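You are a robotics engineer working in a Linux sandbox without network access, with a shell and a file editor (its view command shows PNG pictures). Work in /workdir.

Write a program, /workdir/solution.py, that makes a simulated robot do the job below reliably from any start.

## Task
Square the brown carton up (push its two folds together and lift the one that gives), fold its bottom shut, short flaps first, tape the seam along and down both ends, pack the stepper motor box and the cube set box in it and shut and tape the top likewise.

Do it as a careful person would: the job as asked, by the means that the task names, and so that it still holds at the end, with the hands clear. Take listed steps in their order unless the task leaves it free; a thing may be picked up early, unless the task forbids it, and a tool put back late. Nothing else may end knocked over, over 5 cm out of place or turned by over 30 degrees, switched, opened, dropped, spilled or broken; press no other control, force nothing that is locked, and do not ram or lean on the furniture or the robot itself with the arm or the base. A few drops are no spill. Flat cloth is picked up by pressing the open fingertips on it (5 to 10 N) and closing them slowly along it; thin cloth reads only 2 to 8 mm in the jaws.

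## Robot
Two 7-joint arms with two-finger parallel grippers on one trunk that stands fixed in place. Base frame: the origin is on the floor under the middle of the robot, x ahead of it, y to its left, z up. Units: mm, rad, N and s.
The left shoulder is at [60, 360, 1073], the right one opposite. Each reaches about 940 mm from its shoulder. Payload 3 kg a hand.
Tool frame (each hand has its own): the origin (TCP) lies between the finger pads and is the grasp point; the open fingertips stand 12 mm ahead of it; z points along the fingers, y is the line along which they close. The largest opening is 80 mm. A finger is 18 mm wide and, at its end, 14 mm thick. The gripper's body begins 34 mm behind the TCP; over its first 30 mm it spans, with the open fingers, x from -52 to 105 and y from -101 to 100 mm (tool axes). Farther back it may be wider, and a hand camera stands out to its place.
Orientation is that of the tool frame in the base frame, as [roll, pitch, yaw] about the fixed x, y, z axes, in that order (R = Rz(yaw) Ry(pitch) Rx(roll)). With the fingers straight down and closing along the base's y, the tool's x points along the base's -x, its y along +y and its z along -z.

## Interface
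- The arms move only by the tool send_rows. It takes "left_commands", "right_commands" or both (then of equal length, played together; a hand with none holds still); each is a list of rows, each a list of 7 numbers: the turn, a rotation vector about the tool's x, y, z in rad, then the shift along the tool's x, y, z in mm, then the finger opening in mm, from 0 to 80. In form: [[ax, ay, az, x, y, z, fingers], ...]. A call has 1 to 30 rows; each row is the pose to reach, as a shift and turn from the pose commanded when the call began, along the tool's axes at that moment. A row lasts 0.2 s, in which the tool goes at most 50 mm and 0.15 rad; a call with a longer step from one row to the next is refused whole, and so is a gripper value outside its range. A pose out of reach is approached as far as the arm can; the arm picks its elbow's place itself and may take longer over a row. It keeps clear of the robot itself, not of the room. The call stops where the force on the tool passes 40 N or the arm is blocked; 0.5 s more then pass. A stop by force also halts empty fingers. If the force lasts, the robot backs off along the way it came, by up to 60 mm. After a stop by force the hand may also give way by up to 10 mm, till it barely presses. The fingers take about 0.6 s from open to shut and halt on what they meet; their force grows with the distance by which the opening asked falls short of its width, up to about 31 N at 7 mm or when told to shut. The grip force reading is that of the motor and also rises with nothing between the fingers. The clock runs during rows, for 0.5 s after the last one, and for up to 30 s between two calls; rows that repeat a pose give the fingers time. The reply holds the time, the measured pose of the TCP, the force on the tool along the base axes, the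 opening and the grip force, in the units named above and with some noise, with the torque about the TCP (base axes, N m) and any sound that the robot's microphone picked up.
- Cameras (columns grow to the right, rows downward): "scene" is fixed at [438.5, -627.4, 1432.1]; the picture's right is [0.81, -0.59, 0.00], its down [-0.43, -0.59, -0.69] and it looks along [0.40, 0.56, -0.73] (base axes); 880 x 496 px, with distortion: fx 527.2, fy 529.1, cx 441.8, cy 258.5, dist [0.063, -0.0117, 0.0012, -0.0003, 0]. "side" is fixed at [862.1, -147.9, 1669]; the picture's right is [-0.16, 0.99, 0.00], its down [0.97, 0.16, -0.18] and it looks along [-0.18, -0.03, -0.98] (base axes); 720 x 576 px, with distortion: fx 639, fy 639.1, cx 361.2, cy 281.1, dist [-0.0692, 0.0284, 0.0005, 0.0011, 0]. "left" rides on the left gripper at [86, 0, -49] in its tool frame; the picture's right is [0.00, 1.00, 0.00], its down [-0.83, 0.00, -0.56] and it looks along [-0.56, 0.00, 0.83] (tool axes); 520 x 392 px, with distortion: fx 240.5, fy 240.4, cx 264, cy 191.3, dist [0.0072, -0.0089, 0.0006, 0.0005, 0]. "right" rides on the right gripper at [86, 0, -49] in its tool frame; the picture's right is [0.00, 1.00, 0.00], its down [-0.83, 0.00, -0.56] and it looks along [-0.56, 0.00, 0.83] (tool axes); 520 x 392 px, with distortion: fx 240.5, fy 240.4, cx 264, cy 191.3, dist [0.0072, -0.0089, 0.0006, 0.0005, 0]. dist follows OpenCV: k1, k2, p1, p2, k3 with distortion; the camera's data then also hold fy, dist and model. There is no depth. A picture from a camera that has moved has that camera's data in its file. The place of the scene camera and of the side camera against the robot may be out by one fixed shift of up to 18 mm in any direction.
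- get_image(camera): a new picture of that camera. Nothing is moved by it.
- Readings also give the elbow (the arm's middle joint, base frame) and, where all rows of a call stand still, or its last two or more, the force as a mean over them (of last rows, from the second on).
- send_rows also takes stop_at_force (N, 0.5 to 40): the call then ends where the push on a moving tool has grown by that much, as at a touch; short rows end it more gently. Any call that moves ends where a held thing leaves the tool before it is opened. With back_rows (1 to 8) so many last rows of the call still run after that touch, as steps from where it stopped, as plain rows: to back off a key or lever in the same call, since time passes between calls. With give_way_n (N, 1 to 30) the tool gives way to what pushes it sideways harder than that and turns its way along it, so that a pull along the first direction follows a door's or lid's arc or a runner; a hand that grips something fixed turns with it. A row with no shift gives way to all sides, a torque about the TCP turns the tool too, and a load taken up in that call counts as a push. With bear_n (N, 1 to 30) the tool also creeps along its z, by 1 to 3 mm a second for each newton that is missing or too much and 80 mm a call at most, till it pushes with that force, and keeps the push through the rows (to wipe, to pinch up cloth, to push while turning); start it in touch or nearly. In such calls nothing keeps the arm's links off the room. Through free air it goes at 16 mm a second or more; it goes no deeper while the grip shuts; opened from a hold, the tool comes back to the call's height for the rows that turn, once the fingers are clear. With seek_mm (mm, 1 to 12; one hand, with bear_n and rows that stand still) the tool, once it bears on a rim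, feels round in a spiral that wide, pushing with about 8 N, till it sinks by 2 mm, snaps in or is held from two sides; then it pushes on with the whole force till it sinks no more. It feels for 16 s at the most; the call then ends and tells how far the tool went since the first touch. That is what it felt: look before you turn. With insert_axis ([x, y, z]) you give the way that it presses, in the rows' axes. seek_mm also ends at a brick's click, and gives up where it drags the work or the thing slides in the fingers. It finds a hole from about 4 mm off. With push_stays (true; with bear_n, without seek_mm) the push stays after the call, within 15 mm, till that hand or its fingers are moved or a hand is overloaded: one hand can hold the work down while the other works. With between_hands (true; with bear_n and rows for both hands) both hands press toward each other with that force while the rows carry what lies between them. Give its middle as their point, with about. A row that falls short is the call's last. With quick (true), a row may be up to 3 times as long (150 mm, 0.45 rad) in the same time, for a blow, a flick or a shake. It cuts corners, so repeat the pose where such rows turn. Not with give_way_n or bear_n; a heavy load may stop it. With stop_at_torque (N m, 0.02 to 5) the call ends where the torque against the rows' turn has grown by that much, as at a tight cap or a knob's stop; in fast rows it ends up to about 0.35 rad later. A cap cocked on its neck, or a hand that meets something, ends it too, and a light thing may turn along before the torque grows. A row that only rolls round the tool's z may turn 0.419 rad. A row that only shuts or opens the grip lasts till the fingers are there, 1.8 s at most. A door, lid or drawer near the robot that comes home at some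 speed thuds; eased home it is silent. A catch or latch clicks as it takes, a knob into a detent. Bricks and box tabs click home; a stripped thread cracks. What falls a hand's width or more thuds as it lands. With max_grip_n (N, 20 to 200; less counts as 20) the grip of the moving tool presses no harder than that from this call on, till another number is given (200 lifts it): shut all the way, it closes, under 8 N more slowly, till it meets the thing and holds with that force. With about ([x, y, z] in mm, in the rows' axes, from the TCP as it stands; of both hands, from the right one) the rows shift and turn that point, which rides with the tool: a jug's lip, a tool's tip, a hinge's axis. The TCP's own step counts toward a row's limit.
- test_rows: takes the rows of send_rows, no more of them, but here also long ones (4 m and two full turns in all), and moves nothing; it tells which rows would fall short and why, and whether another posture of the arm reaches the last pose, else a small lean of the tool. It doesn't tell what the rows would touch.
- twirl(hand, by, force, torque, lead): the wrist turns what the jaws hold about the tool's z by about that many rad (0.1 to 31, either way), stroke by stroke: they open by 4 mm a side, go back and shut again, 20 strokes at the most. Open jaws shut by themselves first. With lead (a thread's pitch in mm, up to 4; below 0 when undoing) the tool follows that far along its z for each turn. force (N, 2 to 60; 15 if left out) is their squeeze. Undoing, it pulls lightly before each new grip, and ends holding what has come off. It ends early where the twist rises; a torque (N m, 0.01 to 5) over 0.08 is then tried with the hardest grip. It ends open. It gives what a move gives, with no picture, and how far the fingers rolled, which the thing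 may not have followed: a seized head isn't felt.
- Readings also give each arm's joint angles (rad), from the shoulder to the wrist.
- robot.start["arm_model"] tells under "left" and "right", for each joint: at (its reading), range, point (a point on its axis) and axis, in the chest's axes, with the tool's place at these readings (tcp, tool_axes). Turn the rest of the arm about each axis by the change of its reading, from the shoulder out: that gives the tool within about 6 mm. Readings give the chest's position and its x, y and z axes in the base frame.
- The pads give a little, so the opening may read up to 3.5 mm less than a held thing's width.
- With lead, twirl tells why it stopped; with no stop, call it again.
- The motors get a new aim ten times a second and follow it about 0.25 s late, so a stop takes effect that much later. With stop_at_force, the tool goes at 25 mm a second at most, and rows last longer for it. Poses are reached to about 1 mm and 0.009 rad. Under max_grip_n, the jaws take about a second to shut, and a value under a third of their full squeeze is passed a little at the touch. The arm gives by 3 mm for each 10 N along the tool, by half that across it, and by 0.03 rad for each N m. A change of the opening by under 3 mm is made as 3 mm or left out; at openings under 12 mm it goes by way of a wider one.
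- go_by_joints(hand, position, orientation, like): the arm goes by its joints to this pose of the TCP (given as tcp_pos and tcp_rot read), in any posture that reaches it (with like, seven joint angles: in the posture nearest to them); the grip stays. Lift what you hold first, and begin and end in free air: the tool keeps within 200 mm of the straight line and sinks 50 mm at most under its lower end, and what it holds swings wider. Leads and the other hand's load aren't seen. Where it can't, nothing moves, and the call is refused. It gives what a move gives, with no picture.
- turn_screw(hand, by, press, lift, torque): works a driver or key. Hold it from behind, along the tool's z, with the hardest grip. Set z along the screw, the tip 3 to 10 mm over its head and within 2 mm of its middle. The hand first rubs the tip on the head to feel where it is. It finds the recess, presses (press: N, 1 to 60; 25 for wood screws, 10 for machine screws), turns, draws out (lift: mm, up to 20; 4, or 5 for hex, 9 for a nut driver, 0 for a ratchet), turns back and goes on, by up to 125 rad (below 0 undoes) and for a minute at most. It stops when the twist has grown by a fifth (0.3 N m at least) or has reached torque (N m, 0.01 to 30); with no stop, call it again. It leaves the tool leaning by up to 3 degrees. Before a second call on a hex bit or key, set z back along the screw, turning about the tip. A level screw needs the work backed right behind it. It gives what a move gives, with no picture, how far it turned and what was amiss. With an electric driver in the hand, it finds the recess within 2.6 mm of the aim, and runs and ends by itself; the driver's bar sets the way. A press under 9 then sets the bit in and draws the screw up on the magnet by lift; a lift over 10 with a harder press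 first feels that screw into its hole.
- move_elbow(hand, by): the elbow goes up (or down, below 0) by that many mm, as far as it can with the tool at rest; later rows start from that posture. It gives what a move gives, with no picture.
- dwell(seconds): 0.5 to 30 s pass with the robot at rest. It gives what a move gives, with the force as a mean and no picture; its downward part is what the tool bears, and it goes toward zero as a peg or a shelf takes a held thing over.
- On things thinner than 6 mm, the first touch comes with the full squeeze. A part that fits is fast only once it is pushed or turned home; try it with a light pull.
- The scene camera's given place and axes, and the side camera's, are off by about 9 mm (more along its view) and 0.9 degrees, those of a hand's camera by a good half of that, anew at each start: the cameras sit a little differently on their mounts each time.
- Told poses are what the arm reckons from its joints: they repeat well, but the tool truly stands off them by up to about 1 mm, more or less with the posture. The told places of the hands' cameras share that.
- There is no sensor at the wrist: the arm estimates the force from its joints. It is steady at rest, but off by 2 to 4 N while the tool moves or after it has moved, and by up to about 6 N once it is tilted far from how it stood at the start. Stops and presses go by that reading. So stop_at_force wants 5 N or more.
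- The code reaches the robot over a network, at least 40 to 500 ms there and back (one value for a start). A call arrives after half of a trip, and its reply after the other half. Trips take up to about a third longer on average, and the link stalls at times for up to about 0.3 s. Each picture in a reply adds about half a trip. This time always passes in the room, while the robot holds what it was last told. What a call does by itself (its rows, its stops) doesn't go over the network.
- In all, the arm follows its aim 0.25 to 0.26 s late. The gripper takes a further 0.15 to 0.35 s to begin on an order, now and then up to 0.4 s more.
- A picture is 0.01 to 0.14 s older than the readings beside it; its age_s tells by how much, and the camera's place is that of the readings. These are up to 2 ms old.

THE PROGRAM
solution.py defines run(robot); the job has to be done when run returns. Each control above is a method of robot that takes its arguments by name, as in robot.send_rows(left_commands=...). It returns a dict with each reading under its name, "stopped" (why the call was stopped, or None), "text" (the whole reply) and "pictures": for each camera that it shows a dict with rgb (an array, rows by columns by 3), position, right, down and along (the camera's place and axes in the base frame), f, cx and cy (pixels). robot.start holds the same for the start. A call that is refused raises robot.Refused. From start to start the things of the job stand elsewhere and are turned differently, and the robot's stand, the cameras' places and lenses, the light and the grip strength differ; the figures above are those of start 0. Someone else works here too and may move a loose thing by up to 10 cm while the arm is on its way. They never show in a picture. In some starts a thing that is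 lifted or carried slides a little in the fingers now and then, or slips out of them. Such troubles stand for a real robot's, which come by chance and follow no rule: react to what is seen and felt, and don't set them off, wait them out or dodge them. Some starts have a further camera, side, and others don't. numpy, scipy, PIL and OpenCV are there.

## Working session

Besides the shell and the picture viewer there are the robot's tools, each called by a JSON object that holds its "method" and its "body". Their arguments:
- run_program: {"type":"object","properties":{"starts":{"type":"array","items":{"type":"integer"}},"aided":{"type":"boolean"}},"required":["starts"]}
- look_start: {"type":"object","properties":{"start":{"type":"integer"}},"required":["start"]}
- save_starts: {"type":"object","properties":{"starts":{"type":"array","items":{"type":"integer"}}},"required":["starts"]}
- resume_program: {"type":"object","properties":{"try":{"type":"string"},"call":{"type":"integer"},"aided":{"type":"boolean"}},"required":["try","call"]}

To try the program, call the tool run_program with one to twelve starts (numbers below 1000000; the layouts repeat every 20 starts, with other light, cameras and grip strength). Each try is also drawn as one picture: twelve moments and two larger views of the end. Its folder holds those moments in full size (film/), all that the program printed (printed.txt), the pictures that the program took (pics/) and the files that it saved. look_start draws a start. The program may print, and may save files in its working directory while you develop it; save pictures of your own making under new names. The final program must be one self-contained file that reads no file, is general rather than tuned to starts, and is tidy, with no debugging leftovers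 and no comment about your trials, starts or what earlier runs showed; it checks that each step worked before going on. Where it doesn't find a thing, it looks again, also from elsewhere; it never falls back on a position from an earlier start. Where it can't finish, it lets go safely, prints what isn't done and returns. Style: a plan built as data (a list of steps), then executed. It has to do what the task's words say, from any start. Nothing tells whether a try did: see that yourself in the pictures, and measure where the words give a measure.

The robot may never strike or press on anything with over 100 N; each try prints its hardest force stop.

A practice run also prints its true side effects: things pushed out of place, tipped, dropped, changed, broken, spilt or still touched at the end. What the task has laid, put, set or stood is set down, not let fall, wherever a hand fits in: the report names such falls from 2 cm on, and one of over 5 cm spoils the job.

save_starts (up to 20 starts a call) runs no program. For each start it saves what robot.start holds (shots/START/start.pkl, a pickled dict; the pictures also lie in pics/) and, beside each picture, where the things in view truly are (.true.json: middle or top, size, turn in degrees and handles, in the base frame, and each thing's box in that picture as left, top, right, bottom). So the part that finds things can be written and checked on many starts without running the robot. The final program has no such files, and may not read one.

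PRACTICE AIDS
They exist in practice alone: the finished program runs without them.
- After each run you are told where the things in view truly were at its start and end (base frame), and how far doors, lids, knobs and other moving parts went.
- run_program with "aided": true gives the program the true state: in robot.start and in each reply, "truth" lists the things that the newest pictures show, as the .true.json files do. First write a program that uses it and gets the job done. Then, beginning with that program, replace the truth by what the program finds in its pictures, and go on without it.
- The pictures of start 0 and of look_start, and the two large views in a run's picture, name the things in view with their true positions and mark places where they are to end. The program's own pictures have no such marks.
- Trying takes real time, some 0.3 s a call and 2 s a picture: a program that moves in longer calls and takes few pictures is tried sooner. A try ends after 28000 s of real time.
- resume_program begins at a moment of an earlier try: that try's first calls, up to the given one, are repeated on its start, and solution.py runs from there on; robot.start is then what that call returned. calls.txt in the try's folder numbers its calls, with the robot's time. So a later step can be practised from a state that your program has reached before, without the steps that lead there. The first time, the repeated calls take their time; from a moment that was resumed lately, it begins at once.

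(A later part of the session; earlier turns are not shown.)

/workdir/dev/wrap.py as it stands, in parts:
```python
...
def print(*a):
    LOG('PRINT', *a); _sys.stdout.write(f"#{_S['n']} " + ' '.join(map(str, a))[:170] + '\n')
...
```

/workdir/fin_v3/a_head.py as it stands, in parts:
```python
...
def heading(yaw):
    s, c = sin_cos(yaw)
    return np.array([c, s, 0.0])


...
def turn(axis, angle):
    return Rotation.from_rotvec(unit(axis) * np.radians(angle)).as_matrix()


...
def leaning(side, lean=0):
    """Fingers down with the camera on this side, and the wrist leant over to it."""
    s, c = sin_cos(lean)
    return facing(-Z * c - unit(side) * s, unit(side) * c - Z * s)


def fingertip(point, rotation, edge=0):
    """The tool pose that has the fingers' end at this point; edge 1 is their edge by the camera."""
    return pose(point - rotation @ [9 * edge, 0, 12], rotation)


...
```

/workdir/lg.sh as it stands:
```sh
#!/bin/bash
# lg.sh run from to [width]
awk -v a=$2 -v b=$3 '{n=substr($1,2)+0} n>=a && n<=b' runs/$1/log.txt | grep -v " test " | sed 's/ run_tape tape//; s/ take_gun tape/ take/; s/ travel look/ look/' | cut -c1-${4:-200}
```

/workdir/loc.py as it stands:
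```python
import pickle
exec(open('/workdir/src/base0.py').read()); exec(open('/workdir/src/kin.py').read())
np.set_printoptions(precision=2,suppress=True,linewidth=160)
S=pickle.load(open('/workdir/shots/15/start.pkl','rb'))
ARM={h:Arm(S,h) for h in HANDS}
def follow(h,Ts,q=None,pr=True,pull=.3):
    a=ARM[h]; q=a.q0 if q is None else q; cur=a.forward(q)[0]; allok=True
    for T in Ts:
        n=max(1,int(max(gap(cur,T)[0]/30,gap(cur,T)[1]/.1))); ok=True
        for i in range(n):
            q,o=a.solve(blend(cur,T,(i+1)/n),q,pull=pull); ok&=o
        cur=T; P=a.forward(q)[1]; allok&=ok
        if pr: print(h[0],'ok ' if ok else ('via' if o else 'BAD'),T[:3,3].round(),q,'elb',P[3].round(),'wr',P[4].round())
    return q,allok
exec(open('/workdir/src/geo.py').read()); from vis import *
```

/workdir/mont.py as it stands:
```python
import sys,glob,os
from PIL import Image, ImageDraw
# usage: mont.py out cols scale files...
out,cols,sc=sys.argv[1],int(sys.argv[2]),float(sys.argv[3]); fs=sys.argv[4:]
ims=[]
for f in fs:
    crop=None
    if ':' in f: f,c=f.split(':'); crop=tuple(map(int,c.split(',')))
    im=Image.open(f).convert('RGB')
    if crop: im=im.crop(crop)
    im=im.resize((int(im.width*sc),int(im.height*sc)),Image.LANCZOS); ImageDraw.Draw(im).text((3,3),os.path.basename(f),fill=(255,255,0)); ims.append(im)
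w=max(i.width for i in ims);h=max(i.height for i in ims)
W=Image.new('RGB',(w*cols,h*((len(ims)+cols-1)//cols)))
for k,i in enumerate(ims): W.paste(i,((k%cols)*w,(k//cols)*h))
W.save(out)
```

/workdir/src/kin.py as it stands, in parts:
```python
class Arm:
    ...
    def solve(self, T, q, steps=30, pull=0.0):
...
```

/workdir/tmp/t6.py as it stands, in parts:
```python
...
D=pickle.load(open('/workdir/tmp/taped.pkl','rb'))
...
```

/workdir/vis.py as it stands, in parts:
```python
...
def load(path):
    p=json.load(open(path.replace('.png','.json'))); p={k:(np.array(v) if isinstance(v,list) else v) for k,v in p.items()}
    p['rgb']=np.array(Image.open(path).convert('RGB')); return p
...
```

```bash
cd /workdir && cat dev/dry2.py | head -80; cat > tmp/b1.py <<'E'
import json,glob,numpy as np
for s in range(20):
    t={}
    for f in glob.glob(f'shots/{s}/pics/*.true.json'):
        j=json.load(open(f)); j=j if isinstance(j,list) else j.get('things',j)
        for x in j: t[x['name']]=x
    o=[]
    for n in ('stepper motor box','cube set box','red tape gun'):
        if n in t:
            c=t[n].get('centre') or t[n].get('top'); o.append(f"{n[:4]} {c[0]:.0f},{c[1]:.0f} y{t[n]['yaw']:.0f} d{min(np.hypot(c[0]-60,c[1]-360),np.hypot(c[0]-60,c[1]+360)):.0f}")
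    print(s,' | '.join(o))
E
python tmp/b1.py
```

```text
"""kinematic dry run of the final program with oracle perception: dry2.py start..."""
import sys,os,glob,json,copy
args=[a for a in sys.argv[1:] if a!='-v']; VERB='-v' in sys.argv
src=open('/workdir/dry.py').read().split("if __name__")[0]; D={}; exec(src,D); import numpy as np, pickle
LAY=json.load(open('/workdir/dev/layouts.json'))
class Fake(D['Fake']):
    def rep(s):
        r=super().rep(); r['time']=s.n
        return r
    def send_rows(s,**k):
        k.pop('stop_at_force',None); f=sys._getframe(1); names=[]
        while f: names.append(f.f_code.co_name); f=f.f_back
        import io,contextlib; b=io.StringIO()
        with contextlib.redirect_stdout(b): r=super().send_rows(**k)
        if b.getvalue(): print(' '.join(n for n in names[1:5] if n not in('move','carry_out','run','<module>','follow')),b.getvalue()[:210].rstrip())
        for h in D['HANDS']:
            if r[h+'_opening']==0: r[h+'_opening']=s.width(names)
        if 'slide_flat_carton' in names and r['right_tcp_pos'][2]<758: r['right_contact_force']=[0,0,14]
        if 'roll_carton' in names and np.linalg.norm(np.subtract(r['left_tcp_pos'],r['right_tcp_pos']))<185: r['left_contact_force']=[0,20,0]
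        if 'feel_bench' in names:
            for h in D['HANDS']: r[h+'_tcp_pos'][2]=max(r[h+'_tcp_pos'][2],752)
        if 'run_tape' in names: r['text']='heard: snap'
        return r
    def width(s,names): return 3 if 'stand' in names else 21.8 if any('tape' in n or 'gun' in n for n in names) else s.w
    def test_rows(s,**k):
        q=dict(s.q); n=len(next(iter(k.values()))); cur=dict(s.T)
        for i in range(n):
            for h in D['HANDS']:
                if h+'_commands' not in k: continue
                r=k[h+'_commands'][i]; T=s.T[h]@D['pose'](r[3:6],D['Rot'].from_rotvec(r[:3]).as_matrix())
                for t in (.33,.67,1): q[h],ok=D['ARM'][h].solve(D['blend'](cur[h],T,t),q[h],pull=.3)
                cur[h]=T
                if not ok: return {'text':'no'}
            if D['armgap'](q['left'],q['right'])[0]<15: return {'text':'no'}
        return {'text':'every row is in reach'}
    def go_by_joints(s,**k): return super().go_by_joints(**k)
for k in args:
    print('=== layout',k); g={}; exec(''.join(open(f).read() for f in sorted(glob.glob('/workdir/fin/*.py'))),g); L=LAY[k]
    f=Fake(pickle.load(open(f'/workdir/shots/{k}/start.pkl','rb')),VERB); f.w=52; J={}
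    class V:
        def __init__(s,*a): s.camera=None
    g['View']=V; g['bench_tint']=lambda *a:0
    c=np.array(L['C'][:2])+70*g['heading'](L['C'][2])[:2]; flat=g['Carton'](740.,*c,L['C'][2])
    g['find_flat_carton']=lambda *a:flat; g['calibrate']=lambda *a:flat; g['bench_edges']=lambda *a:(L['xe'],L['yL'])
    g['find_carton']=lambda v,e:e; g['tape_shown']=lambda *a:[1,1,1]; g['carton_shift']=g['overlap']=lambda *a:0
    def fb(name,v,level,where):
        job=J['job']
        return job.boxes.get(name) or g['Box'](740.,*L['S' if 'step' in name else 'Q'],g['BOX_SIZE'][name])
    g['find_box']=fb; g['refit_box']=lambda n,b,v:(b,1); G0=g['pose']([*L['G'][:2],769],g['turn'](g['Z'],L['G'][2])); g['find_gun']=lambda *a:G0 if J['job'].gun is None else J['job'].gun
    g['refit_gun']=lambda gun,v:(gun,1); DR=float(os.environ.get('DROOP',0)); g['held_handle']=lambda v:g['pose'](0,g['turn'](g['Y'],0 if sys._getframe(1).f_code.co_name=='take_gun' else DR))
    def press(s,way,lag,*pts):
        w=np.array([*way,0]); d=12 if way[0]<0 else 5; s.go(pts[0]-11*w,step=10); s.go(*[p+d*w for p in pts]); return d
    g['Roller'].press=press
    if 'DROP' in os.environ:
        x,y,yaw,roll=map(float,os.environ['DROP'].split(','))
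        def drop(job): job.gun_home=job.gun; job.gun=g['pose']([x,y,769],g['turn'](g['Z'],yaw)@g['turn'](g['X'],roll))
        def stood(job): job.carton=g['Carton'](740.,*job.station(),90,(50,90,50,90),0,0)
        g['PLAN'][1:]=[g['Step']('s',stood),g['Step']('d',drop),g['Step']('r',g['return_gun'],tries=1)]
    tb=g['take_box']
    def take_box(job,hand,name,grip): f.w=np.abs(grip[:3,1])@job.boxes[name].size; print('   take',name,hand,np.round(g['coordinates'](hand,job.boxes[name].frame()@grip))); return tb(job,hand,name,grip)
    g['take_box']=take_box
    J0=g['Job']; g['Job']=lambda r:J.setdefault('job',J0(r))
    g['PLAN']=g['PLAN'][:int(os.environ.get('LAST',99))+1]
    g['run'](f); print('calls',f.n)
0 step 830,-15 y98 d844 | cube 712,58 y45 d719
1 step 805,-9 y178 d824 | cube 835,150 y9 d803
2 step 495,16 y171 d555 | cube 430,235 y-102 d391
3 step 837,6 y-178 d854 | cube 739,-8 y-96 d765
4 step 909,163 y34 d872 | cube 679,76 y-87 d681 | red  804,-451 y4 d750
5 step 770,-10 y113 d792 | cube 680,98 y0 d673
6 step 932,153 y69 d896 | cube 739,56 y32 d744
7 step 874,112 y76 d851 | cube 721,61 y60 d725 | red  827,-550 y20 d790
8 step 889,99 y68 d869 | cube 817,210 y-45 d772 | red  760,-493 y22 d713
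9 step 628,-1 y151 d672 | cube 816,277 y-24 d761
10 step 759,201 y37 d717 | cube 782,96 y37 d769
11 step 777,125 y148 d755 | cube 738,232 y-112 d690 | red  739,-426 y11 d682
12 step 896,-38 y-93 d896 | cube 822,106 y92 d803
13 step 784,151 y9 d754 | cube 754,25 y-82 d771
14 step 873,-94 y-151 d855 | cube 748,-68 y29 d747
15 step 727,267 y-92 d673 | cube 880,78 y52 d867
16 step 708,118 y153 d692 | cube 814,-73 y6 d807
17 step 823,44 y-159 d826 | cube 776,192 y139 d735
18 step 700,-24 y-25 d723 | cube 859,204 y-65 d814
19 step 733,-12 y77 d758 | cube 632,69 y104 d642 | red  744,-586 y10 d720
```

```bash
cd /workdir && cat src/kin.py | head -70; sed -n 1,60p dry.py
```

```text
class Arm:
    """Kinematics of one arm, from the model that the robot gives."""

    def __init__(self, start, hand):
        m = start['arm_model'][hand]
        chest = np.array(start['chest position'])
        self.q0 = np.array(m['at']); self.range = np.array(m['range'])
        self.points = np.array(m['point']) + chest
        self.axes = np.array([unit(a) for a in m['axis']])
        self.tool = pose(np.array(m['tcp']) + chest, Rot.from_matrix(np.array(m['tool_axes']).T).as_matrix())
        self.K = np.array([np.cross(np.eye(3), a) for a in self.axes]); self.K2 = self.K @ self.K

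    def forward(self, q):
        d = (q - self.q0)[:, None, None]
        turns = np.eye(3) + np.sin(d) * self.K + (1 - np.cos(d)) * self.K2
        R, t = np.eye(3), np.zeros(3); P, A = np.empty((7, 3)), np.empty((7, 3))
        for i in range(7):
            P[i], A[i] = R @ self.points[i] + t, R @ self.axes[i]
            R = R @ turns[i]; t = P[i] - R @ self.points[i]
        return pose(t, R) @ self.tool, P, A

    def solve(self, T, q, steps=30, pull=0.0):
        q = np.array(q, float); lo, hi = self.range.T.copy(); lo[3] = 0.8
        for _ in range(steps):
            F, P, A = self.forward(q)
            e = np.r_[(T[:3, 3] - F[:3, 3]) / 300, Rot.from_matrix(T[:3, :3] @ F[:3, :3].T).as_rotvec()]
            if np.abs(e).max() < 1e-3: break
            J = np.vstack([np.cross(A, F[:3, 3] - P).T / 300, A.T])
            free = np.ones(7)
            for _ in range(3):
                Jf = J * free; Ji = Jf.T @ np.linalg.inv(Jf @ Jf.T + 1e-3 * np.eye(6))
                dq = Ji @ e
                if pull: dq += pull * free * ((np.eye(7) - Ji @ Jf) @ ((((lo + hi) / 2 - q) / (hi - lo) * 2) ** 3 - .25 * q * [0, 0, 1, 0, .3, 0, 0]))
                stuck = ((q <= lo + 1e-6) & (dq < 0)) | ((q >= hi - 1e-6) & (dq > 0))
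                if not stuck.any(): break
                free[stuck] = 0
            q = np.clip(q + dq * min(1, 0.3 / (np.abs(dq).max() + 1e-9)), lo, hi)
        return q, np.abs(e).max() < 5e-3
"""kinematic dry run: python dry.py [runs/X call]"""
import sys,pickle,json,os
exec(open('/workdir/loc.py').read())
def segd(a,b,c,d):
    s=np.linspace(0,1,12); A=a+s[:,None]*(b-a); B=c+s[:,None]*(d-c)
    return np.linalg.norm(A[:,None]-B[None],axis=2).min()
def caps(h,q):
    T,P,A=ARM[h].forward(q); z=T[:3,2]; p=T[:3,3]; y=T[:3,1]; x=T[:3,0]
    return {'up':(P[1],P[3],65),'fore':(P[3],P[5],58),'wr':(P[5],p-210*z,52),'l7':(p-230*z,p-130*z,46),'hand':(p-68*z-72*y,p-68*z+72*y,32),'cam':(p-65*z-35*x,p-65*z+88*x,20),'fin':(p-30*z,p,16)}
def armgap(ql,qr):
    L,R=caps('left',ql),caps('right',qr)
    return min((round(float(segd(a[0],a[1],b[0],b[1])-a[2]-b[2])),i,j) for i,a in L.items() for j,b in R.items())
class Fake:
    class Refused(Exception): pass
    def __init__(s,start,verbose=False):
        s.q={h:np.array(start[h+'_joint angles']) for h in HANDS}; s.o={h:start[h+'_opening'] for h in HANDS}
        s.T={h:pose(start[h+'_tcp_pos'],Rot.from_euler('xyz',start[h+'_tcp_rot']).as_matrix()) for h in HANDS}
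        s.start={**S,**start}; s.n=0; s.verbose=verbose; s.fake=True
    def rep(s):
        r={'stopped':None,'text':'','pictures':{}}
        for h in HANDS: r.update({h+'_tcp_pos':s.T[h][:3,3].tolist(),h+'_tcp_rot':Rot.from_matrix(s.T[h][:3,:3]).as_euler('xyz').tolist(),h+'_contact_force':[0,0,0],h+'_wrist_torque':[0,0,0],h+'_opening':s.o[h],h+'_grasp_force':0,h+'_joint angles':s.q[h].tolist()})
        return r
    def send_rows(s,left_commands=None,right_commands=None,**kw):
        s.n+=1; C={h:c for h,c in zip(HANDS,(left_commands,right_commands)) if c}; T0=dict(s.T); bad={}; g=(999,); m={h:9 for h in C}
        for i in range(len(next(iter(C.values())))):
            for h,c in C.items():
                r=c[i]; T=T0[h]@pose(r[3:6],Rot.from_rotvec(r[:3]).as_matrix()); d,a=gap(T,s.T[h])
                if d>50.01 or a>.1501: print('STEP',s.n,h,i,d,a)
                s.T[h]=T; s.o[h]=r[6]; q,ok=ARM[h].solve(T,s.q[h],pull=.3); s.q[h]=q
                lo,hi=ARM[h].range.T; mm=np.minimum(q-np.r_[lo[:3],.8,lo[4:]],hi-q); m[h]=min(m[h],mm.min())
                if not ok: bad.setdefault(h,[]).append(i)
            g=min(g,armgap(s.q['left'],s.q['right']))
        if bad or g[0]<25 or s.verbose or min(m.values())<.08: print(f'  #{s.n}','BAD' if bad else '',{h:(b[0],b[-1]) for h,b in bad.items()},g,*[f'{h[0]} m{m[h]:.2f} {s.T[h][:3,3].round()} {s.q[h].round(1)}' for h in C])
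        return s.rep()
    def go_by_joints(s,hand,position,orientation,like=None):
        s.n+=1; T=pose(position,Rot.from_euler('xyz',orientation).as_matrix()); s.T[hand]=T
        s.q[hand],ok=ARM[hand].solve(T,s.q[hand] if like is None else like,steps=100,pull=.3); print('  joints',hand,ok,s.q[hand]); return s.rep()
    def test_rows(s,**k): return {'text':'every row is in reach','stopped':None}
    def dwell(s,seconds): s.n+=1; return s.rep()
    def get_image(s,camera): s.n+=1; return {'stopped':None,'pictures':{camera:None},'truth':eval(os.environ.get('TRUTH','[]'))}
if __name__=='__main__':
    a=[x for x in sys.argv[1:] if x!='-v']
    st=S if not a else [r for r in json.load(open(a[0]+'/log.json')) if r['n']<=int(a[1])][-1] if len(a)>1 else pickle.load(open(a[0],'rb'))
    g={}; exec(open(os.environ.get('SOL','/workdir/solution.py')).read(),g); f=Fake(st,'-v' in sys.argv); g['run'](f); pickle.dump(f.rep(),open('tmp/end.pkl','wb'))
```

```bash
cd /workdir && cat > tmp/b2.py <<'E'
import pickle
src=open('/workdir/dry.py').read().split("if __name__")[0]; D={}; exec(src,D)
exec(open('/workdir/dev/off.py').read())
print(D['ARM']['left'].range)
for hand,sy in (('left',1),('right',-1)):
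  A=D['ARM'][hand]; sh=np.array([60,360*sy,1073.])
  for az in (-22*sy,):
    for h in (790,770):
      out=[]
      for cam,lean in [(1,l) for l in (35,44,50,56)]+[(-1,l) for l in (35,44,50,56,62)]+[(2,l) for l in (44,56)]:
        best=0; q=np.array([0,.5,0,1.5,0,1.2,0.])
        side=-heading(az)
        for d in range(800,960,3):
            p=np.r_[sh[:2],h]+d*heading(az)
            if cam==2: R=leaning(side,lean)@turn(Z,90*sy); T=fingertip(p,R,0)
            else: R=leaning(cam*side,cam*lean); T=fingertip(p,R,cam)
            ok=False
            for q0 in ([q] if best else [np.array([0,.5,0,1.5,0,1.2,s]) for s in (0,2.5,-2.5)]):
                q2,ok=A.solve(T,q0,steps=100)
                if ok: q=q2; break
            if ok: best=d; qb=q
            elif best: break
        out.append(f'{cam},{lean}:{best}')
      print(hand,h,' '.join(out))
E
python tmp/b2.py; grep -h "test .*draw_box" runs/044_start12/log.txt | head -8 | cut -c1-220
```

```text
[[-2.86  2.86]
 [-1.73  1.73]
 [-2.86  2.86]
 [ 0.1   3.04]
 [-2.86  2.86]
 [-0.58  3.12]
 [-3.65  2.08]]
left 790 1,35:884 1,44:896 1,50:899 1,56:899 -1,35:884 -1,44:827 -1,50:827 -1,56:881 -1,62:881 2,44:899 2,56:902
left 770 1,35:881 1,44:890 1,50:893 1,56:890 -1,35:881 -1,44:827 -1,50:827 -1,56:875 -1,62:872 2,44:893 2,56:893
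right 790 1,35:884 1,44:896 1,50:899 1,56:899 -1,35:884 -1,44:827 -1,50:827 -1,56:881 -1,62:881 2,44:899 2,56:902
right 770 1,35:881 1,44:890 1,50:893 1,56:890 -1,35:881 -1,44:827 -1,50:827 -1,56:875 -1,62:872 2,44:893 2,56:893
#86 test draw_box_nearer stow_boxes left hand would fall short: row 4, 5, 6 (row 4: the arm is stretched; short by 4.0 mm and 0.0 rad; another posture of the arm reac
#87 test draw_box_nearer stow_boxes left hand would fall short: row 4, 5, 6 (row 4: the arm is stretched; short by 4.0 mm and 0.0 rad; another posture of the arm reac
#88 test draw_box_nearer stow_boxes left hand would fall short: row 4, 5, 6 (row 4: the arm is stretched; short by 4.0 mm and 0.0 rad; another posture of the arm reac
#89 test draw_box_nearer stow_boxes left hand would fall short: row 4, 5, 6 (row 4: the arm is stretched; short by 4.0 mm and 0.0 rad; another posture of the arm reac
#90 test draw_box_nearer stow_boxes left hand would fall short: row 5, 6 (row 5: the arm is stretched; short by 41.0 mm and 0.0 rad; another posture of the arm reache
#91 test draw_box_nearer stow_boxes left hand would fall short: row 5, 6 (row 5: the arm is stretched; short by 41.0 mm and 0.0 rad; another posture of the arm reache
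#92 test draw_box_nearer stow_boxes left hand would fall short: row 5, 6 (row 5: the arm is stretched; short by 41.0 mm and 0.0 rad; another posture of the arm reache
#93 test draw_box_nearer stow_boxes left hand would fall short: row 5, 6 (row 5: the arm is stretched; short by 41.0 mm and 0.0 rad; another posture of the arm reache
```

```bash
cd /workdir && ls shots/2/pics; python - <<'E'
import json,glob
for f in glob.glob('shots/2/pics/*.true.json'):
    j=json.load(open(f)); j=j if isinstance(j,list) else j.get('things',j)
    print(f); [print('  ',{k:v for k,v in x.items() if k in('name','centre','top','size','yaw','handles')}) for x in j if 'flap' not in x['name'] and 'wall' not in x['name']]
E
python mont.py tmp/m.png 2 1 shots/2/pics/*.png
```

```text
000_left.json
000_left.png
000_left.true.json
000_right.json
000_right.png
000_right.true.json
000_scene.json
000_scene.png
000_scene.true.json
000_side.json
000_side.png
000_side.true.json
shots/2/pics/000_side.true.json
   {'name': 'brown carton', 'centre': [746.0, -30.0, 742.0], 'size': [200.0, 91.0, 4.0], 'yaw': 93.0}
   {'name': 'stepper motor box', 'centre': [495.0, 16.0, 765.0], 'size': [70.0, 50.0, 50.0], 'yaw': 171.0}
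   {'name': 'brown carton inside', 'top': [786.0, -28.0, 813.0], 'size': [188.0, 128.0], 'yaw': 93.0}
   {'name': 'cube set box', 'centre': [430.0, 235.0, 755.0], 'size': [80.0, 55.0, 30.0], 'yaw': -102.0}
   {'name': 'carton leaflet', 'centre': [772.0, 395.0, 873.0], 'size': [420.0, 193.0, 265.0], 'yaw': 1.0}
shots/2/pics/000_scene.true.json
   {'name': 'brown carton', 'centre': [746.0, -30.0, 742.0], 'size': [200.0, 91.0, 4.0], 'yaw': 93.0}
   {'name': 'stepper motor box', 'centre': [495.0, 16.0, 765.0], 'size': [70.0, 50.0, 50.0], 'yaw': 171.0}
   {'name': 'brown carton inside', 'top': [786.0, -28.0, 813.0], 'size': [188.0, 128.0], 'yaw': 93.0}
   {'name': 'cube set box', 'centre': [430.0, 235.0, 755.0], 'size': [80.0, 55.0, 30.0], 'yaw': -102.0}
   {'name': 'carton leaflet', 'centre': [772.0, 395.0, 873.0], 'size': [420.0, 193.0, 265.0], 'yaw': 1.0}
shots/2/pics/000_right.true.json
   {'name': 'brown carton', 'centre': [746.0, -30.0, 742.0], 'size': [200.0, 91.0, 4.0], 'yaw': 93.0}
   {'name': 'stepper motor box', 'centre': [495.0, 16.0, 765.0], 'size': [70.0, 50.0, 50.0], 'yaw': 171.0}
   {'name': 'brown carton inside', 'top': [786.0, -28.0, 813.0], 'size': [188.0, 128.0], 'yaw': 93.0}
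   {'name': 'cube set box', 'centre': [430.0, 235.0, 755.0], 'size': [80.0, 55.0, 30.0], 'yaw': -102.0}
   {'name': 'carton leaflet', 'centre': [772.0, 395.0, 873.0], 'size': [420.0, 193.0, 265.0], 'yaw': 1.0}
shots/2/pics/000_left.true.json
   {'name': 'brown carton', 'centre': [746.0, -30.0, 742.0], 'size': [200.0, 91.0, 4.0], 'yaw': 93.0}
   {'name': 'stepper motor box', 'centre': [495.0, 16.0, 765.0], 'size': [70.0, 50.0, 50.0], 'yaw': 171.0}
   {'name': 'brown carton inside', 'top': [786.0, -28.0, 813.0], 'size': [188.0, 128.0], 'yaw': 93.0}
   {'name': 'cube set box', 'centre': [430.0, 235.0, 755.0], 'size': [80.0, 55.0, 30.0], 'yaw': -102.0}
   {'name': 'carton leaflet', 'centre': [772.0, 395.0, 873.0], 'size': [420.0, 193.0, 265.0], 'yaw': 1.0}
```

View /workdir/tmp/m.png

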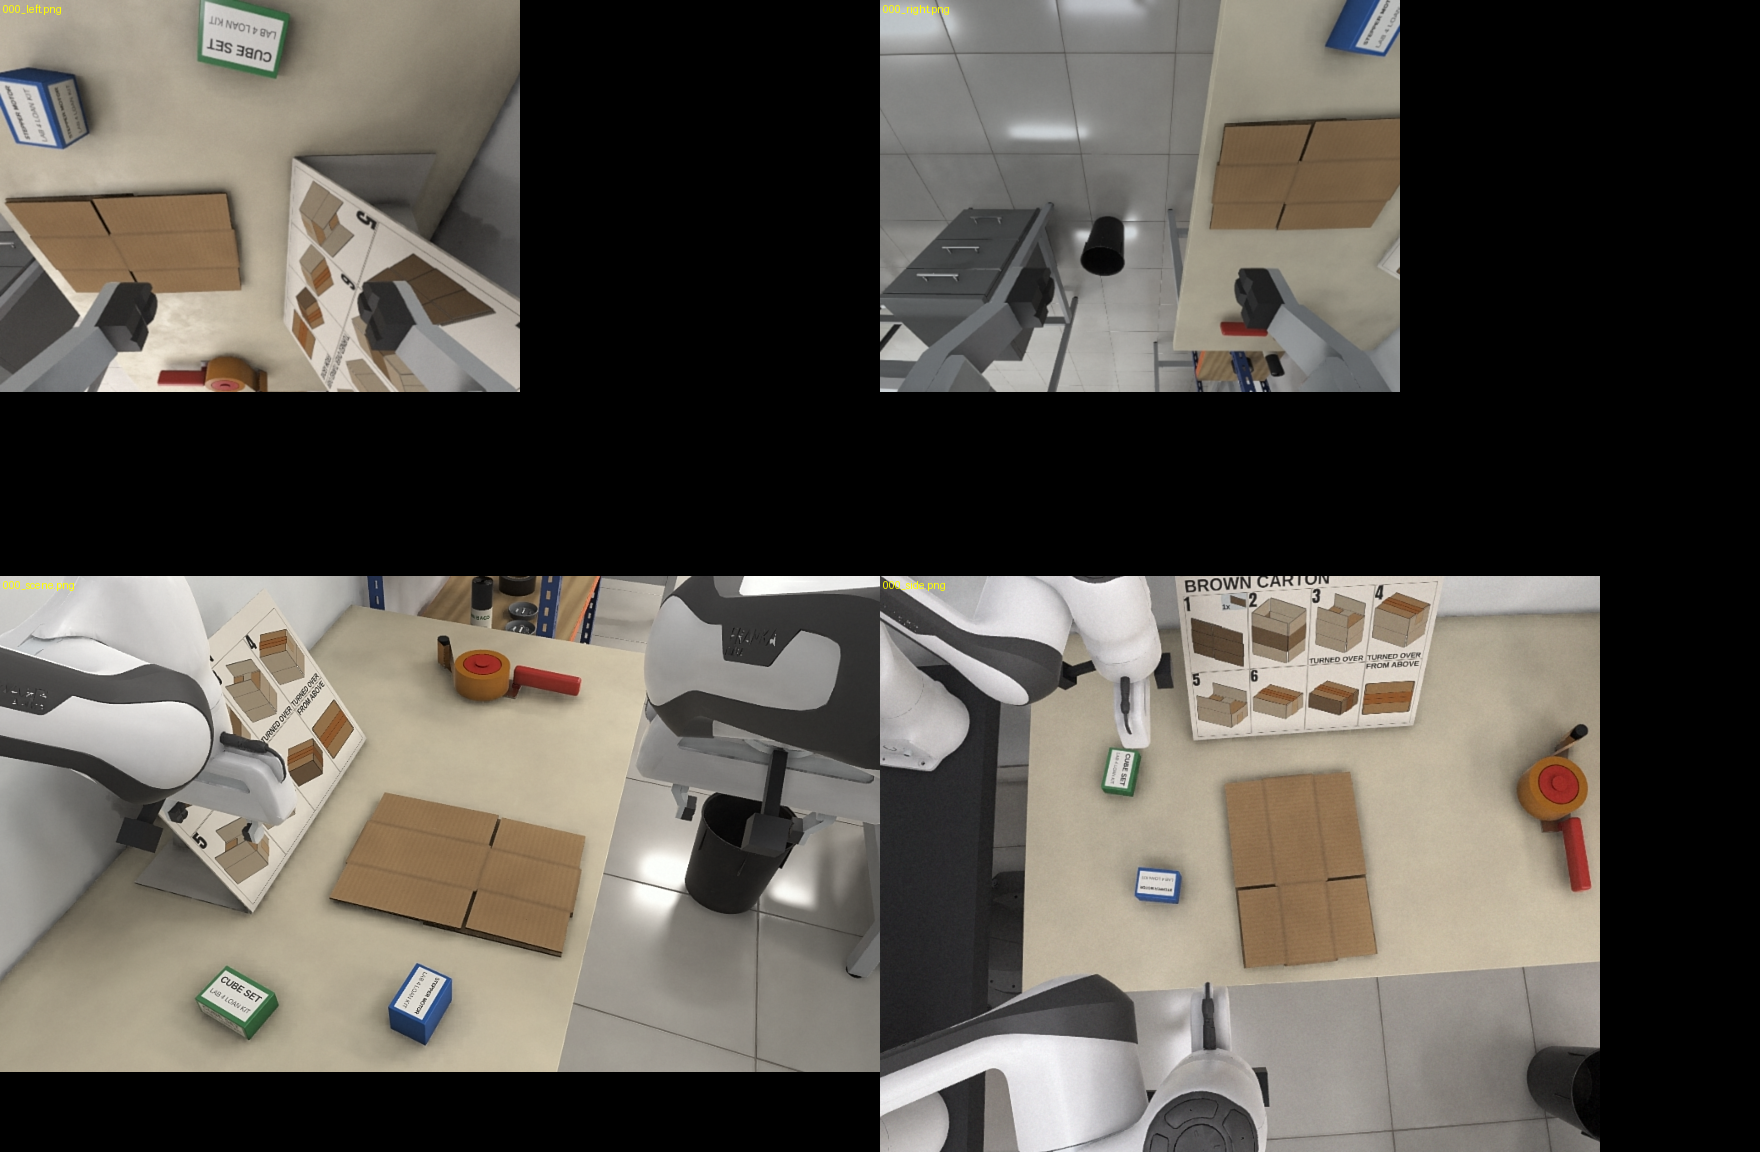

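```bash
cd /workdir; ./lg.sh 044_start17 128 168 260 | cut -c1-230; python - <<'E'
import json,glob,re
for d in sorted(glob.glob('runs/044*')):
    j=json.load(open(d+'/log.json'))['joints']
    L=[l for l in open(d+'/log.txt') if 'trace fold_short' in l][:2]
    for l in L[-1:]:
        n=l.split()[0][1:]; print(d[9:],n,[[round(x,2) for x in q] for q in j[n]])
E
```

```text
#128 242s  trace spread_long_flaps l[689,-5,968] e[-0.3,0.2,-0.6] F[1,0,0] o49.9 T[0,0.34,-0.05] r[672,-150,968] e[-0.2,-0.2,-0.6] F[-1,1,-0] o49.9 T[-0.17,-0.2,0.02] 
#130 243s  look see_carton check_carton spre l[689,-5,1000] e[0.1,0.4,-0] F[-0,-1,-1] o49.9 T[0.28,0.15,0.08] r[673,-151,1000] e[0.5,-0.5,-0.4] F[-0,0,-0] o49.9 
#131 245s  look see_carton check_carton spre l[598,20,1074] e[-0.3,0.1,0.1] F[0,-0,1] o80.0 T[0.25,0.16,-0.02] r[745,-188,1073] e[0.1,0.2,0] F[-0,2,-1] o80.0 T[-0.34,-0.19,0.04] 
#132 pic left look see_carton check_carton spread_long  C[681.5,-77,856] y166.0 t90 w86 b(-31,0,-31,-0) S[795,297,765] y-179.0 Q[594,297,755] y0.0
#133 pic right look see_carton check_carton spread_long  C[681.5,-77,856] y166.0 t90 w86 b(-31,0,-31,-0) S[795,297,765] y-179.0 Q[594,297,755] y0.0
#133 = find_carton C[680.6,-75.7] y-14.5 w86.6 f[-31,1,-31,0] r0 p0 b738.9 0.5s
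#134 250s  travel rest let_go withdraw withdraw l[500,360,1081] e[0.1,-0.3,0.7] F[-0,-0,-1] o80.0 r[500,-360,1080] e[-0.3,0.4,0.1] F[-1,1,-1] o80.0 
#135 251s go_b ease withdraw withdraw l[500,360,1080] e[-0.1,0.3,-0.2] F[-0,1,0] o80.0 r[500,-360,1080] e[-0.2,0.5,-0.1] F[-1,0,-1] o80.0 
#136 252s go_b ease withdraw withdraw l[500,360,1080] e[0,-0.2,-0.1] F[1,1,0] o80.0 r[500,-360,1080] e[-0.1,0.4,-0.1] F[-0,1,-2] o80.0 
#136 STEP 6 fold the short bottom flaps
#137 258s  travel come_to_carton come_over fold_sho l[560,-45,997] e[0,-0.5,0] F[-0,-2,-2] o0.0 T[0.36,0.15,0.06] r[795,-106,1002] e[-0.4,-0.1,-0.4] F[-2,-1,-1] o0.0 T[0.03,-0.29,0.09] 
#138 pic left come_to_carton come_over fold_short_flap  C[681.5,-77,856] y166.0 t90 w86 b(-31,0,-31,-0) S[795,297,765] y-179.0 Q[594,297,755] y0.0
#139 pic right come_to_carton come_over fold_short_flap  C[681.5,-77,856] y166.0 t90 w86 b(-31,0,-31,-0) S[795,297,765] y-179.0 Q[594,297,755] y0.0
#139 = carton_shift 2.37 0.1s
#140 265s  trace fold_short_flaps l[606,-58,899] e[0.1,-1.2,7.3] F[-2,-2,11] o0.0 T[0.41,0.17,-0.07] r[750,-93,894] e[0.7,0.2,5.4] F[0,-0,8] o0.0 T[0.02,-0.17,0.3] 
#141 268s  trace fold_short_flaps l[600,-55,889] e[6,-1.6,8.8] F[2,-2,6] o0.0 T[0.19,0.07,-0.25] r[758,-95,888] e[-2.6,1.5,11.4] F[-5,-0,3] o0.0 STOP stopped in row 8 (right hand): the arm was blocked (forearm on the other arm); t
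#141 PRINT Trouble (fold the short bottom flaps): stopped in row 8 (right hand): the arm was blocked (forearm on the other arm).
#142 271s  jaws let_go withdraw withdraw l[601,-56,892] e[0.9,-0.9,2.6] F[2,-0,3] o20.1 r[758,-94,892] e[-0.3,0.4,3.4] F[-3,0,1] o19.8 T[0.27,-0.25,-0.08] 
#143 272s  travel rest let_go withdraw withdraw l[601,-56,898] e[0.3,-1,-103.5] F[-0,0,4] o20.1 r[758,-94,924] e[0,0.9,-77] F[-2,0,-0] o20.1 left hand out of reach, approached as far as the arm can: row 1 (row 1: the arm would mee
#143 PRINT Trouble (letting go): a pose is out of reach.
#144 274s  jaws let_go withdraw withdraw r[758,-94,924] e[0,0.1,0.1] F[-2,-0,-0] o40.0 
#145 275s  travel rest let_go withdraw withdraw r[758,-95,1000] e[0,-0.6,-0.3] F[-0,0,-2] o40.0 
#146 281s  travel rest let_go withdraw withdraw r[501,-360,1081] e[0.6,-0.2,0.7] F[-2,2,-2] o80.0 
#147 283s  jaws let_go withdraw withdraw l[602,-57,900] e[1,-0.6,1.9] F[1,-1,3] o40.0 T[0.25,0.06,-0.12] 
#148 284s  travel rest let_go withdraw withdraw l[602,-55,1000] e[1,0.6,-2.1] F[-0,-1,0] o40.0 
#149 288s  travel rest let_go withdraw withdraw l[501,361,1078] e[0.7,0.8,-1.9] F[-0,-1,-1] o80.0 
#150 288s go_b ease withdraw withdraw l[500,360,1080] e[-0.1,-0.4,0.2] F[-0,-0,-1] o80.0 r[501,-361,1080] e[0.6,-0.9,0.5] F[-0,-0,-1] o80.0 
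#151 290s go_b ease withdraw withdraw l[500,360,1080] e[0,-0.2,0] F[1,0,-2] o80.0 r[500,-360,1080] e[0.1,0.2,0] F[0,1,0] o80.0 T[-0.3,0.09,0.13] 
#151 STEP 6 fold the short bottom flaps
#153 294s  look see_carton l[598,22,1073] e[-0.5,-0,-0.5] F[-0,-0,-1] o80.0 r[744,-186,1073] e[-0.4,0.4,-0.6] F[-2,1,-2] o80.0 T[-0.19,-0.23,0.03] 
#154 pic left look see_carton  C[678.5,-76.5,856] y165.0 t90 w90 b(-31,82,-31,88) S[795,297,765] y-179.0 Q[594,297,755] y0.0
#155 pic right look see_carton  C[678.5,-76.5,856] y165.0 t90 w90 b(-31,82,-31,88) S[795,297,765] y-179.0 Q[594,297,755] y0.0
#155 = find_carton C[677.4,-74.4] y-14.9 w90.7 f[-32,71,-30,85] r0 p0 b738.9 0.5s
#156 298s  travel come_to_carton come_over fold_sho l[557,-42,996] e[-0.5,0.3,-0.8] F[0,-1,-1] o0.0 T[0.27,0.21,-0.04] r[793,-104,1002] e[0.2,0.8,0.1] F[-2,0,-1] o0.0 T[-0.08,-0.36,-0.05] 
#157 pic left come_to_carton come_over fold_short_flap  C[678.5,-76.5,856] y165.0 t90 w90 b(-31,82,-31,88) S[795,297,765] y-179.0 Q[594,297,755] y0.0
#158 pic right come_to_carton come_over fold_short_flap  C[678.5,-76.5,856] y165.0 t90 w90 b(-31,82,-31,88) S[795,297,765] y-179.0 Q[594,297,755] y0.0
#158 = carton_shift 3.87 0.1s
#159 305s  trace fold_short_flaps l[602,-56,898] e[-1.2,-1,6.4] F[-2,-1,11] o0.0 T[0.29,0.58,0.02] r[745,-92,892] e[-0.6,0.5,3.3] F[-2,-1,5] o0.0 T[0.17,-0.2,0.1] 
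#160 308s  trace fold_short_flaps l[594,-52,886] e[2.9,-0.9,5.6] F[8,-2,9] o0.0 r[754,-91,885] e[-3.1,4.4,8.1] F[-13,2,12] o0.0 
#161 334s dwel wait fold_short_flaps l[594,-52,886] e[3,-0.9,5.5] F[9,-2,9] o0.0 r[755,-91,885] e[-2.6,4.4,8] F[-11,3,12] o0.0 
#162 336s  trace fold_short_flaps l[609,-56,914] e[0.1,0.2,0.3] F[1,-2,-0] o0.0 T[0.29,0.14,-0.15] r[748,-93,910] e[-0.1,0.2,-0.1] F[-1,2,-2] o0.0 T[-0.32,-0.11,-0.01] 
#164 337s  look see_carton check_carton fold l[608,-56,998] e[-0.1,-0.1,0.2] F[0,-2,-1] o0.0 T[0.32,0.18,-0.1] r[748,-92,995] e[-0.2,0.7,-0.2] F[-1,0,-3] o0.0 
#165 339s  look see_carton check_carton fold l[595,24,1071] e[-0.1,-0,0.3] F[1,0,-1] o80.0 T[0.16,0.22,0] r[741,-185,1072] e[-0,0.1,0.5] F[-2,1,-2] o80.0 
#166 pic left look see_carton check_carton fold_short_  C[682.5,-76,856] y165.0 t90 w89 b(-31,97,-31,95) S[795,297,765] y-179.0 Q[594,297,755] y0.0
#167 pic right look see_carton check_carton fold_short_  C[682.5,-76,856] y165.0 t90 w89 b(-31,97,-31,95) S[795,297,765] y-179.0 Q[594,297,755] y0.0
#167 = find_carton C[681.4,-74.7] y-14.7 w89.8 f[-32,90,-31,93] r0 p0 b738.9 0.5s
#168 344s  travel rest let_go withdraw withdraw l[500,360,1080] e[-0.5,0.2,0.4] F[-0,0,-1] o80.0 r[499,-360,1080] e[-0.7,0,0.4] F[-1,0,-1] o80.0 
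start1 141 [[0.42, 0.55, 0.24, 1.9, -0.61, 0.43, 0.88], [-0.08, 0.9, 0.63, 1.38, -0.68, 0.98, -2.17]]
start10 151 [[0.4, 0.55, 0.25, 1.92, -0.62, 0.42, 0.87], [-0.05, 0.91, 0.6, 1.34, -0.65, 0.97, -2.19]]
start13 152 [[0.39, 0.55, 0.26, 1.91, -0.63, 0.45, 0.89], [-0.1, 0.93, 0.67, 1.35, -0.72, 0.99, -2.16]]
start14 158 [[0.41, 0.54, 0.24, 1.92, -0.61, 0.41, 0.86], [-0.05, 0.9, 0.6, 1.35, -0.65, 0.98, -2.18]]
start15 152 [[0.42, 0.56, 0.25, 1.89, -0.62, 0.45, 0.89], [-0.11, 0.91, 0.67, 1.38, -0.71, 0.98, -2.17]]
start16 152 [[0.4, 0.53, 0.25, 1.93, -0.62, 0.42, 0.87], [-0.07, 0.91, 0.64, 1.37, -0.67, 0.98, -2.16]]
start17 141 [[0.41, 0.54, 0.25, 1.91, -0.61, 0.43, 0.87], [-0.09, 0.89, 0.64, 1.38, -0.66, 0.98, -2.18]]
start18 161 [[0.41, 0.55, 0.26, 1.9, -0.63, 0.45, 0.9], [-0.08, 0.9, 0.62, 1.38, -0.67, 0.97, -2.19]]
start19 142 [[0.4, 0.55, 0.27, 1.91, -0.65, 0.45, 0.93], [-0.14, 0.91, 0.7, 1.4, -0.74, 0.98, -2.15]]
start3 142 [[0.41, 0.54, 0.26, 1.92, -0.63, 0.43, 0.89], [-0.08, 0.9, 0.62, 1.38, -0.67, 0.97, -2.17]]
start9 162 [[0.41, 0.54, 0.25, 1.92, -0.61, 0.43, 0.87], [-0.05, 0.9, 0.6, 1.35, -0.65, 0.97, -2.18]]
```

```bash
cd /workdir && ./lg.sh 044_start19 205 272 300 | sed 's/l\[[^r]*r\[/r[/;s/C\[[^G]*G\[/G[/' | grep -E "= go|= tape|= find|heard|PRINT" | cut -c1-130; cat tmp/t1.py; python tmp/t1.py 044_start19:265 044_start19:269
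```

```text
#206 = go [126.2,-50,0] off [-1.1,0] grip 22.2
#207 = go [115.2,-50,0] off [0.5,-0] grip 21.3
#208 = go [111.2,-50,0] off [3.4,0.5] grip 22.4
#209 = go [108.2,-50,0] off [5,-0.7] grip 22.0
#210 = go [107.1,-50,0] off [5.2,-1] grip 22.2
#211 = go [106.2,-50,0] off [5.4,-0.6] grip 22.5
#212 = go [105.6,-50,0] off [5.9,-0.6] grip 22.0
#213 = go [105.6,-26,0] off [4.9,-1.2] grip 21.7
#214 = go [104.4,-26,0] off [5.5,-0.8] grip 22.4
#215 = go [104.4,-3,0] off [4.7,-1.3] grip 21.5
#216 432s  go press r[818,-105,1088] e[0.9,-0.6,0.1] F[2,-2,-2] o22.4 T[-0.53,-0.8,-0.38] heard: rip 
#216 = go [103,-3,0] off [5,-0.6] grip 21.9
#217 = go [101.9,-3,0] off [5.7,-0.6] grip 22.1
#218 = go [96.7,22,0] off [-0.7,-0.6] grip 21.7
#220 = go [95.2,24.6,5] off [-0.7,-0.6] grip 22.0
#221 = go [95.2,13.6,5] off [0.4,1.1] grip 22.2
#222 441s  go press r[794,-98,1107] e[-0.1,-0.3,2.4] F[1,0,5] o22.1 T[-0.18,-0.11,-0.32] heard: rip 
#222 = go [95.2,11.8,5] off [0.3,2.3] grip 21.6
#223 = go [100.2,11.8,5] off [-2.6,2.2] grip 22.1
#224 448s  go r[695,-73,1108] e[-0.1,-0.2,2.5] F[-0,-1,6] o22.1 T[-0.21,-0.2,-0.24] heard: rip, rip, rip 
#224 = go [10,11.8,10] off [0.7,2.5] grip 22.7
#228 464s  go r[566,-40,1111] e[-0.2,-0.2,0.2] F[-1,-0,-2] o22.1 T[-0.13,0.1,-0.42] heard: rip, rip, rip 
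#228 = go [-123.2,17.6,10] off [-1,0.2] grip 22.2
#229 = go [-127.2,13.6,88] off [-0.4,-0.9] grip 21.9
#231 = go [-126.2,-6,88] off [-0.5,-0.9] grip 22.2
#232 = go [-115.2,-6,88] off [-1.9,-1.4] grip 21.6
#233 475s  go press r[393,5,937] e[-2.6,0.8,-0.1] F[-8,3,-2] o22.1 T[0.09,0.37,-0.51] heard: rip 
#233 = go [-112.8,-6,88] off [-3.1,-1.8] grip 21.9
#234 = go [-111.9,-6,88] off [-3.8,-1.7] grip 22.3
#235 479s  go press r[394,4,915] e[-2.6,0.6,-0.2] F[-8,3,0] o22.1 T[-0.19,0.7,-0.29] heard: rip 
#235 = go [-111.9,-28,88] off [-3.2,-2.3] grip 21.8
#236 = go [-111,-28,88] off [-3.5,-2.3] grip 22.4
#237 482s  go press r[394,4,893] e[-3,0.8,-0] F[-8,1,-0] o22.1 T[-0.1,0.44,-0.25] heard: rip 
#237 = go [-111,-50,88] off [-3.6,-2.1] grip 22.0
#238 = go [-113,-50,55] off [-0,0.2] grip 21.6
#239 488s  go r[497,-22,1026] e[-1.1,-0.1,0.1] F[-5,3,-3] o22.4 T[0.17,0.6,-0.28] heard: snap 
#239 = go [-113,-50,35] off [-1.2,0] grip 22.3
#240 = go [-145.2,-50,35] off [-0.3,-0.5] grip 22.0
#257 = find_gun T[745.5,-587.4,770.2] y10.3 z0.0 0.4s
#265 = find_carton C[685.9,-70.2] y-13.3 w87.9 f[85,84,85,91] r0 p0 b741.2 0.5s
#265 = tape_shown (0.30 1.00 1.00) 0.0s
#269 = find_carton C[685.5,-69.7] y-13.5 w88.0 f[85,90,88,90] r0 p0 b741.2 0.5s
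#269 = tape_shown (0.30 1.00 1.00) 0.0s
#269 PRINT Trouble (check the bottom tape): the tape does not cover the seam and both ends.
exec(open('/workdir/dev/off.py').read())
def wall(v,c,sgn):
    m=c.mouth(); ys=np.arange(-70,70,.66); zs=np.arange(10,-100,-.66)
    P=np.stack(np.broadcast_arrays(np.full((len(zs),1),103.3*sgn),ys[None],zs[:,None]),-1)
    px=v.project(carry(m,P)); im=cv2.remap(v.rgb,px[...,0].astype('f4'),px[...,1].astype('f4'),cv2.INTER_CUBIC)
    im=np.clip((im.astype(float)-im.mean())*2.2+128,0,255).astype('u1')
    for z in range(0,-100,-20): cv2.line(im,(0,int((10-z)*1.5)),(12,int((10-z)*1.5)),(255,255,0),1)
    return im
ims=[]
for a in sys.argv[1:]:
    s,n=a.split(':'); n=int(n); r=Run(s)
    k,e=[(k,e) for m,k,e in r.log['finds'] if m==n][0]; e=Carton(*[tuple(x) if isinstance(x,list) else x for x in e]); vs=[r.view(i) for i in range(n-k+1,n+1)]
    c=find_carton(vs,e); im=np.hstack([wall(vs[-1],c,1),wall(vs[0],c,-1)]); cv2.putText(im,a[9:]+' %.1f %.1f %.1f'%tuple(tape_shown(c,vs)),(20,160),0,.5,(0,0,255)); ims.append(im)
grid('/workdir/tmp/m.png',ims,4)
```

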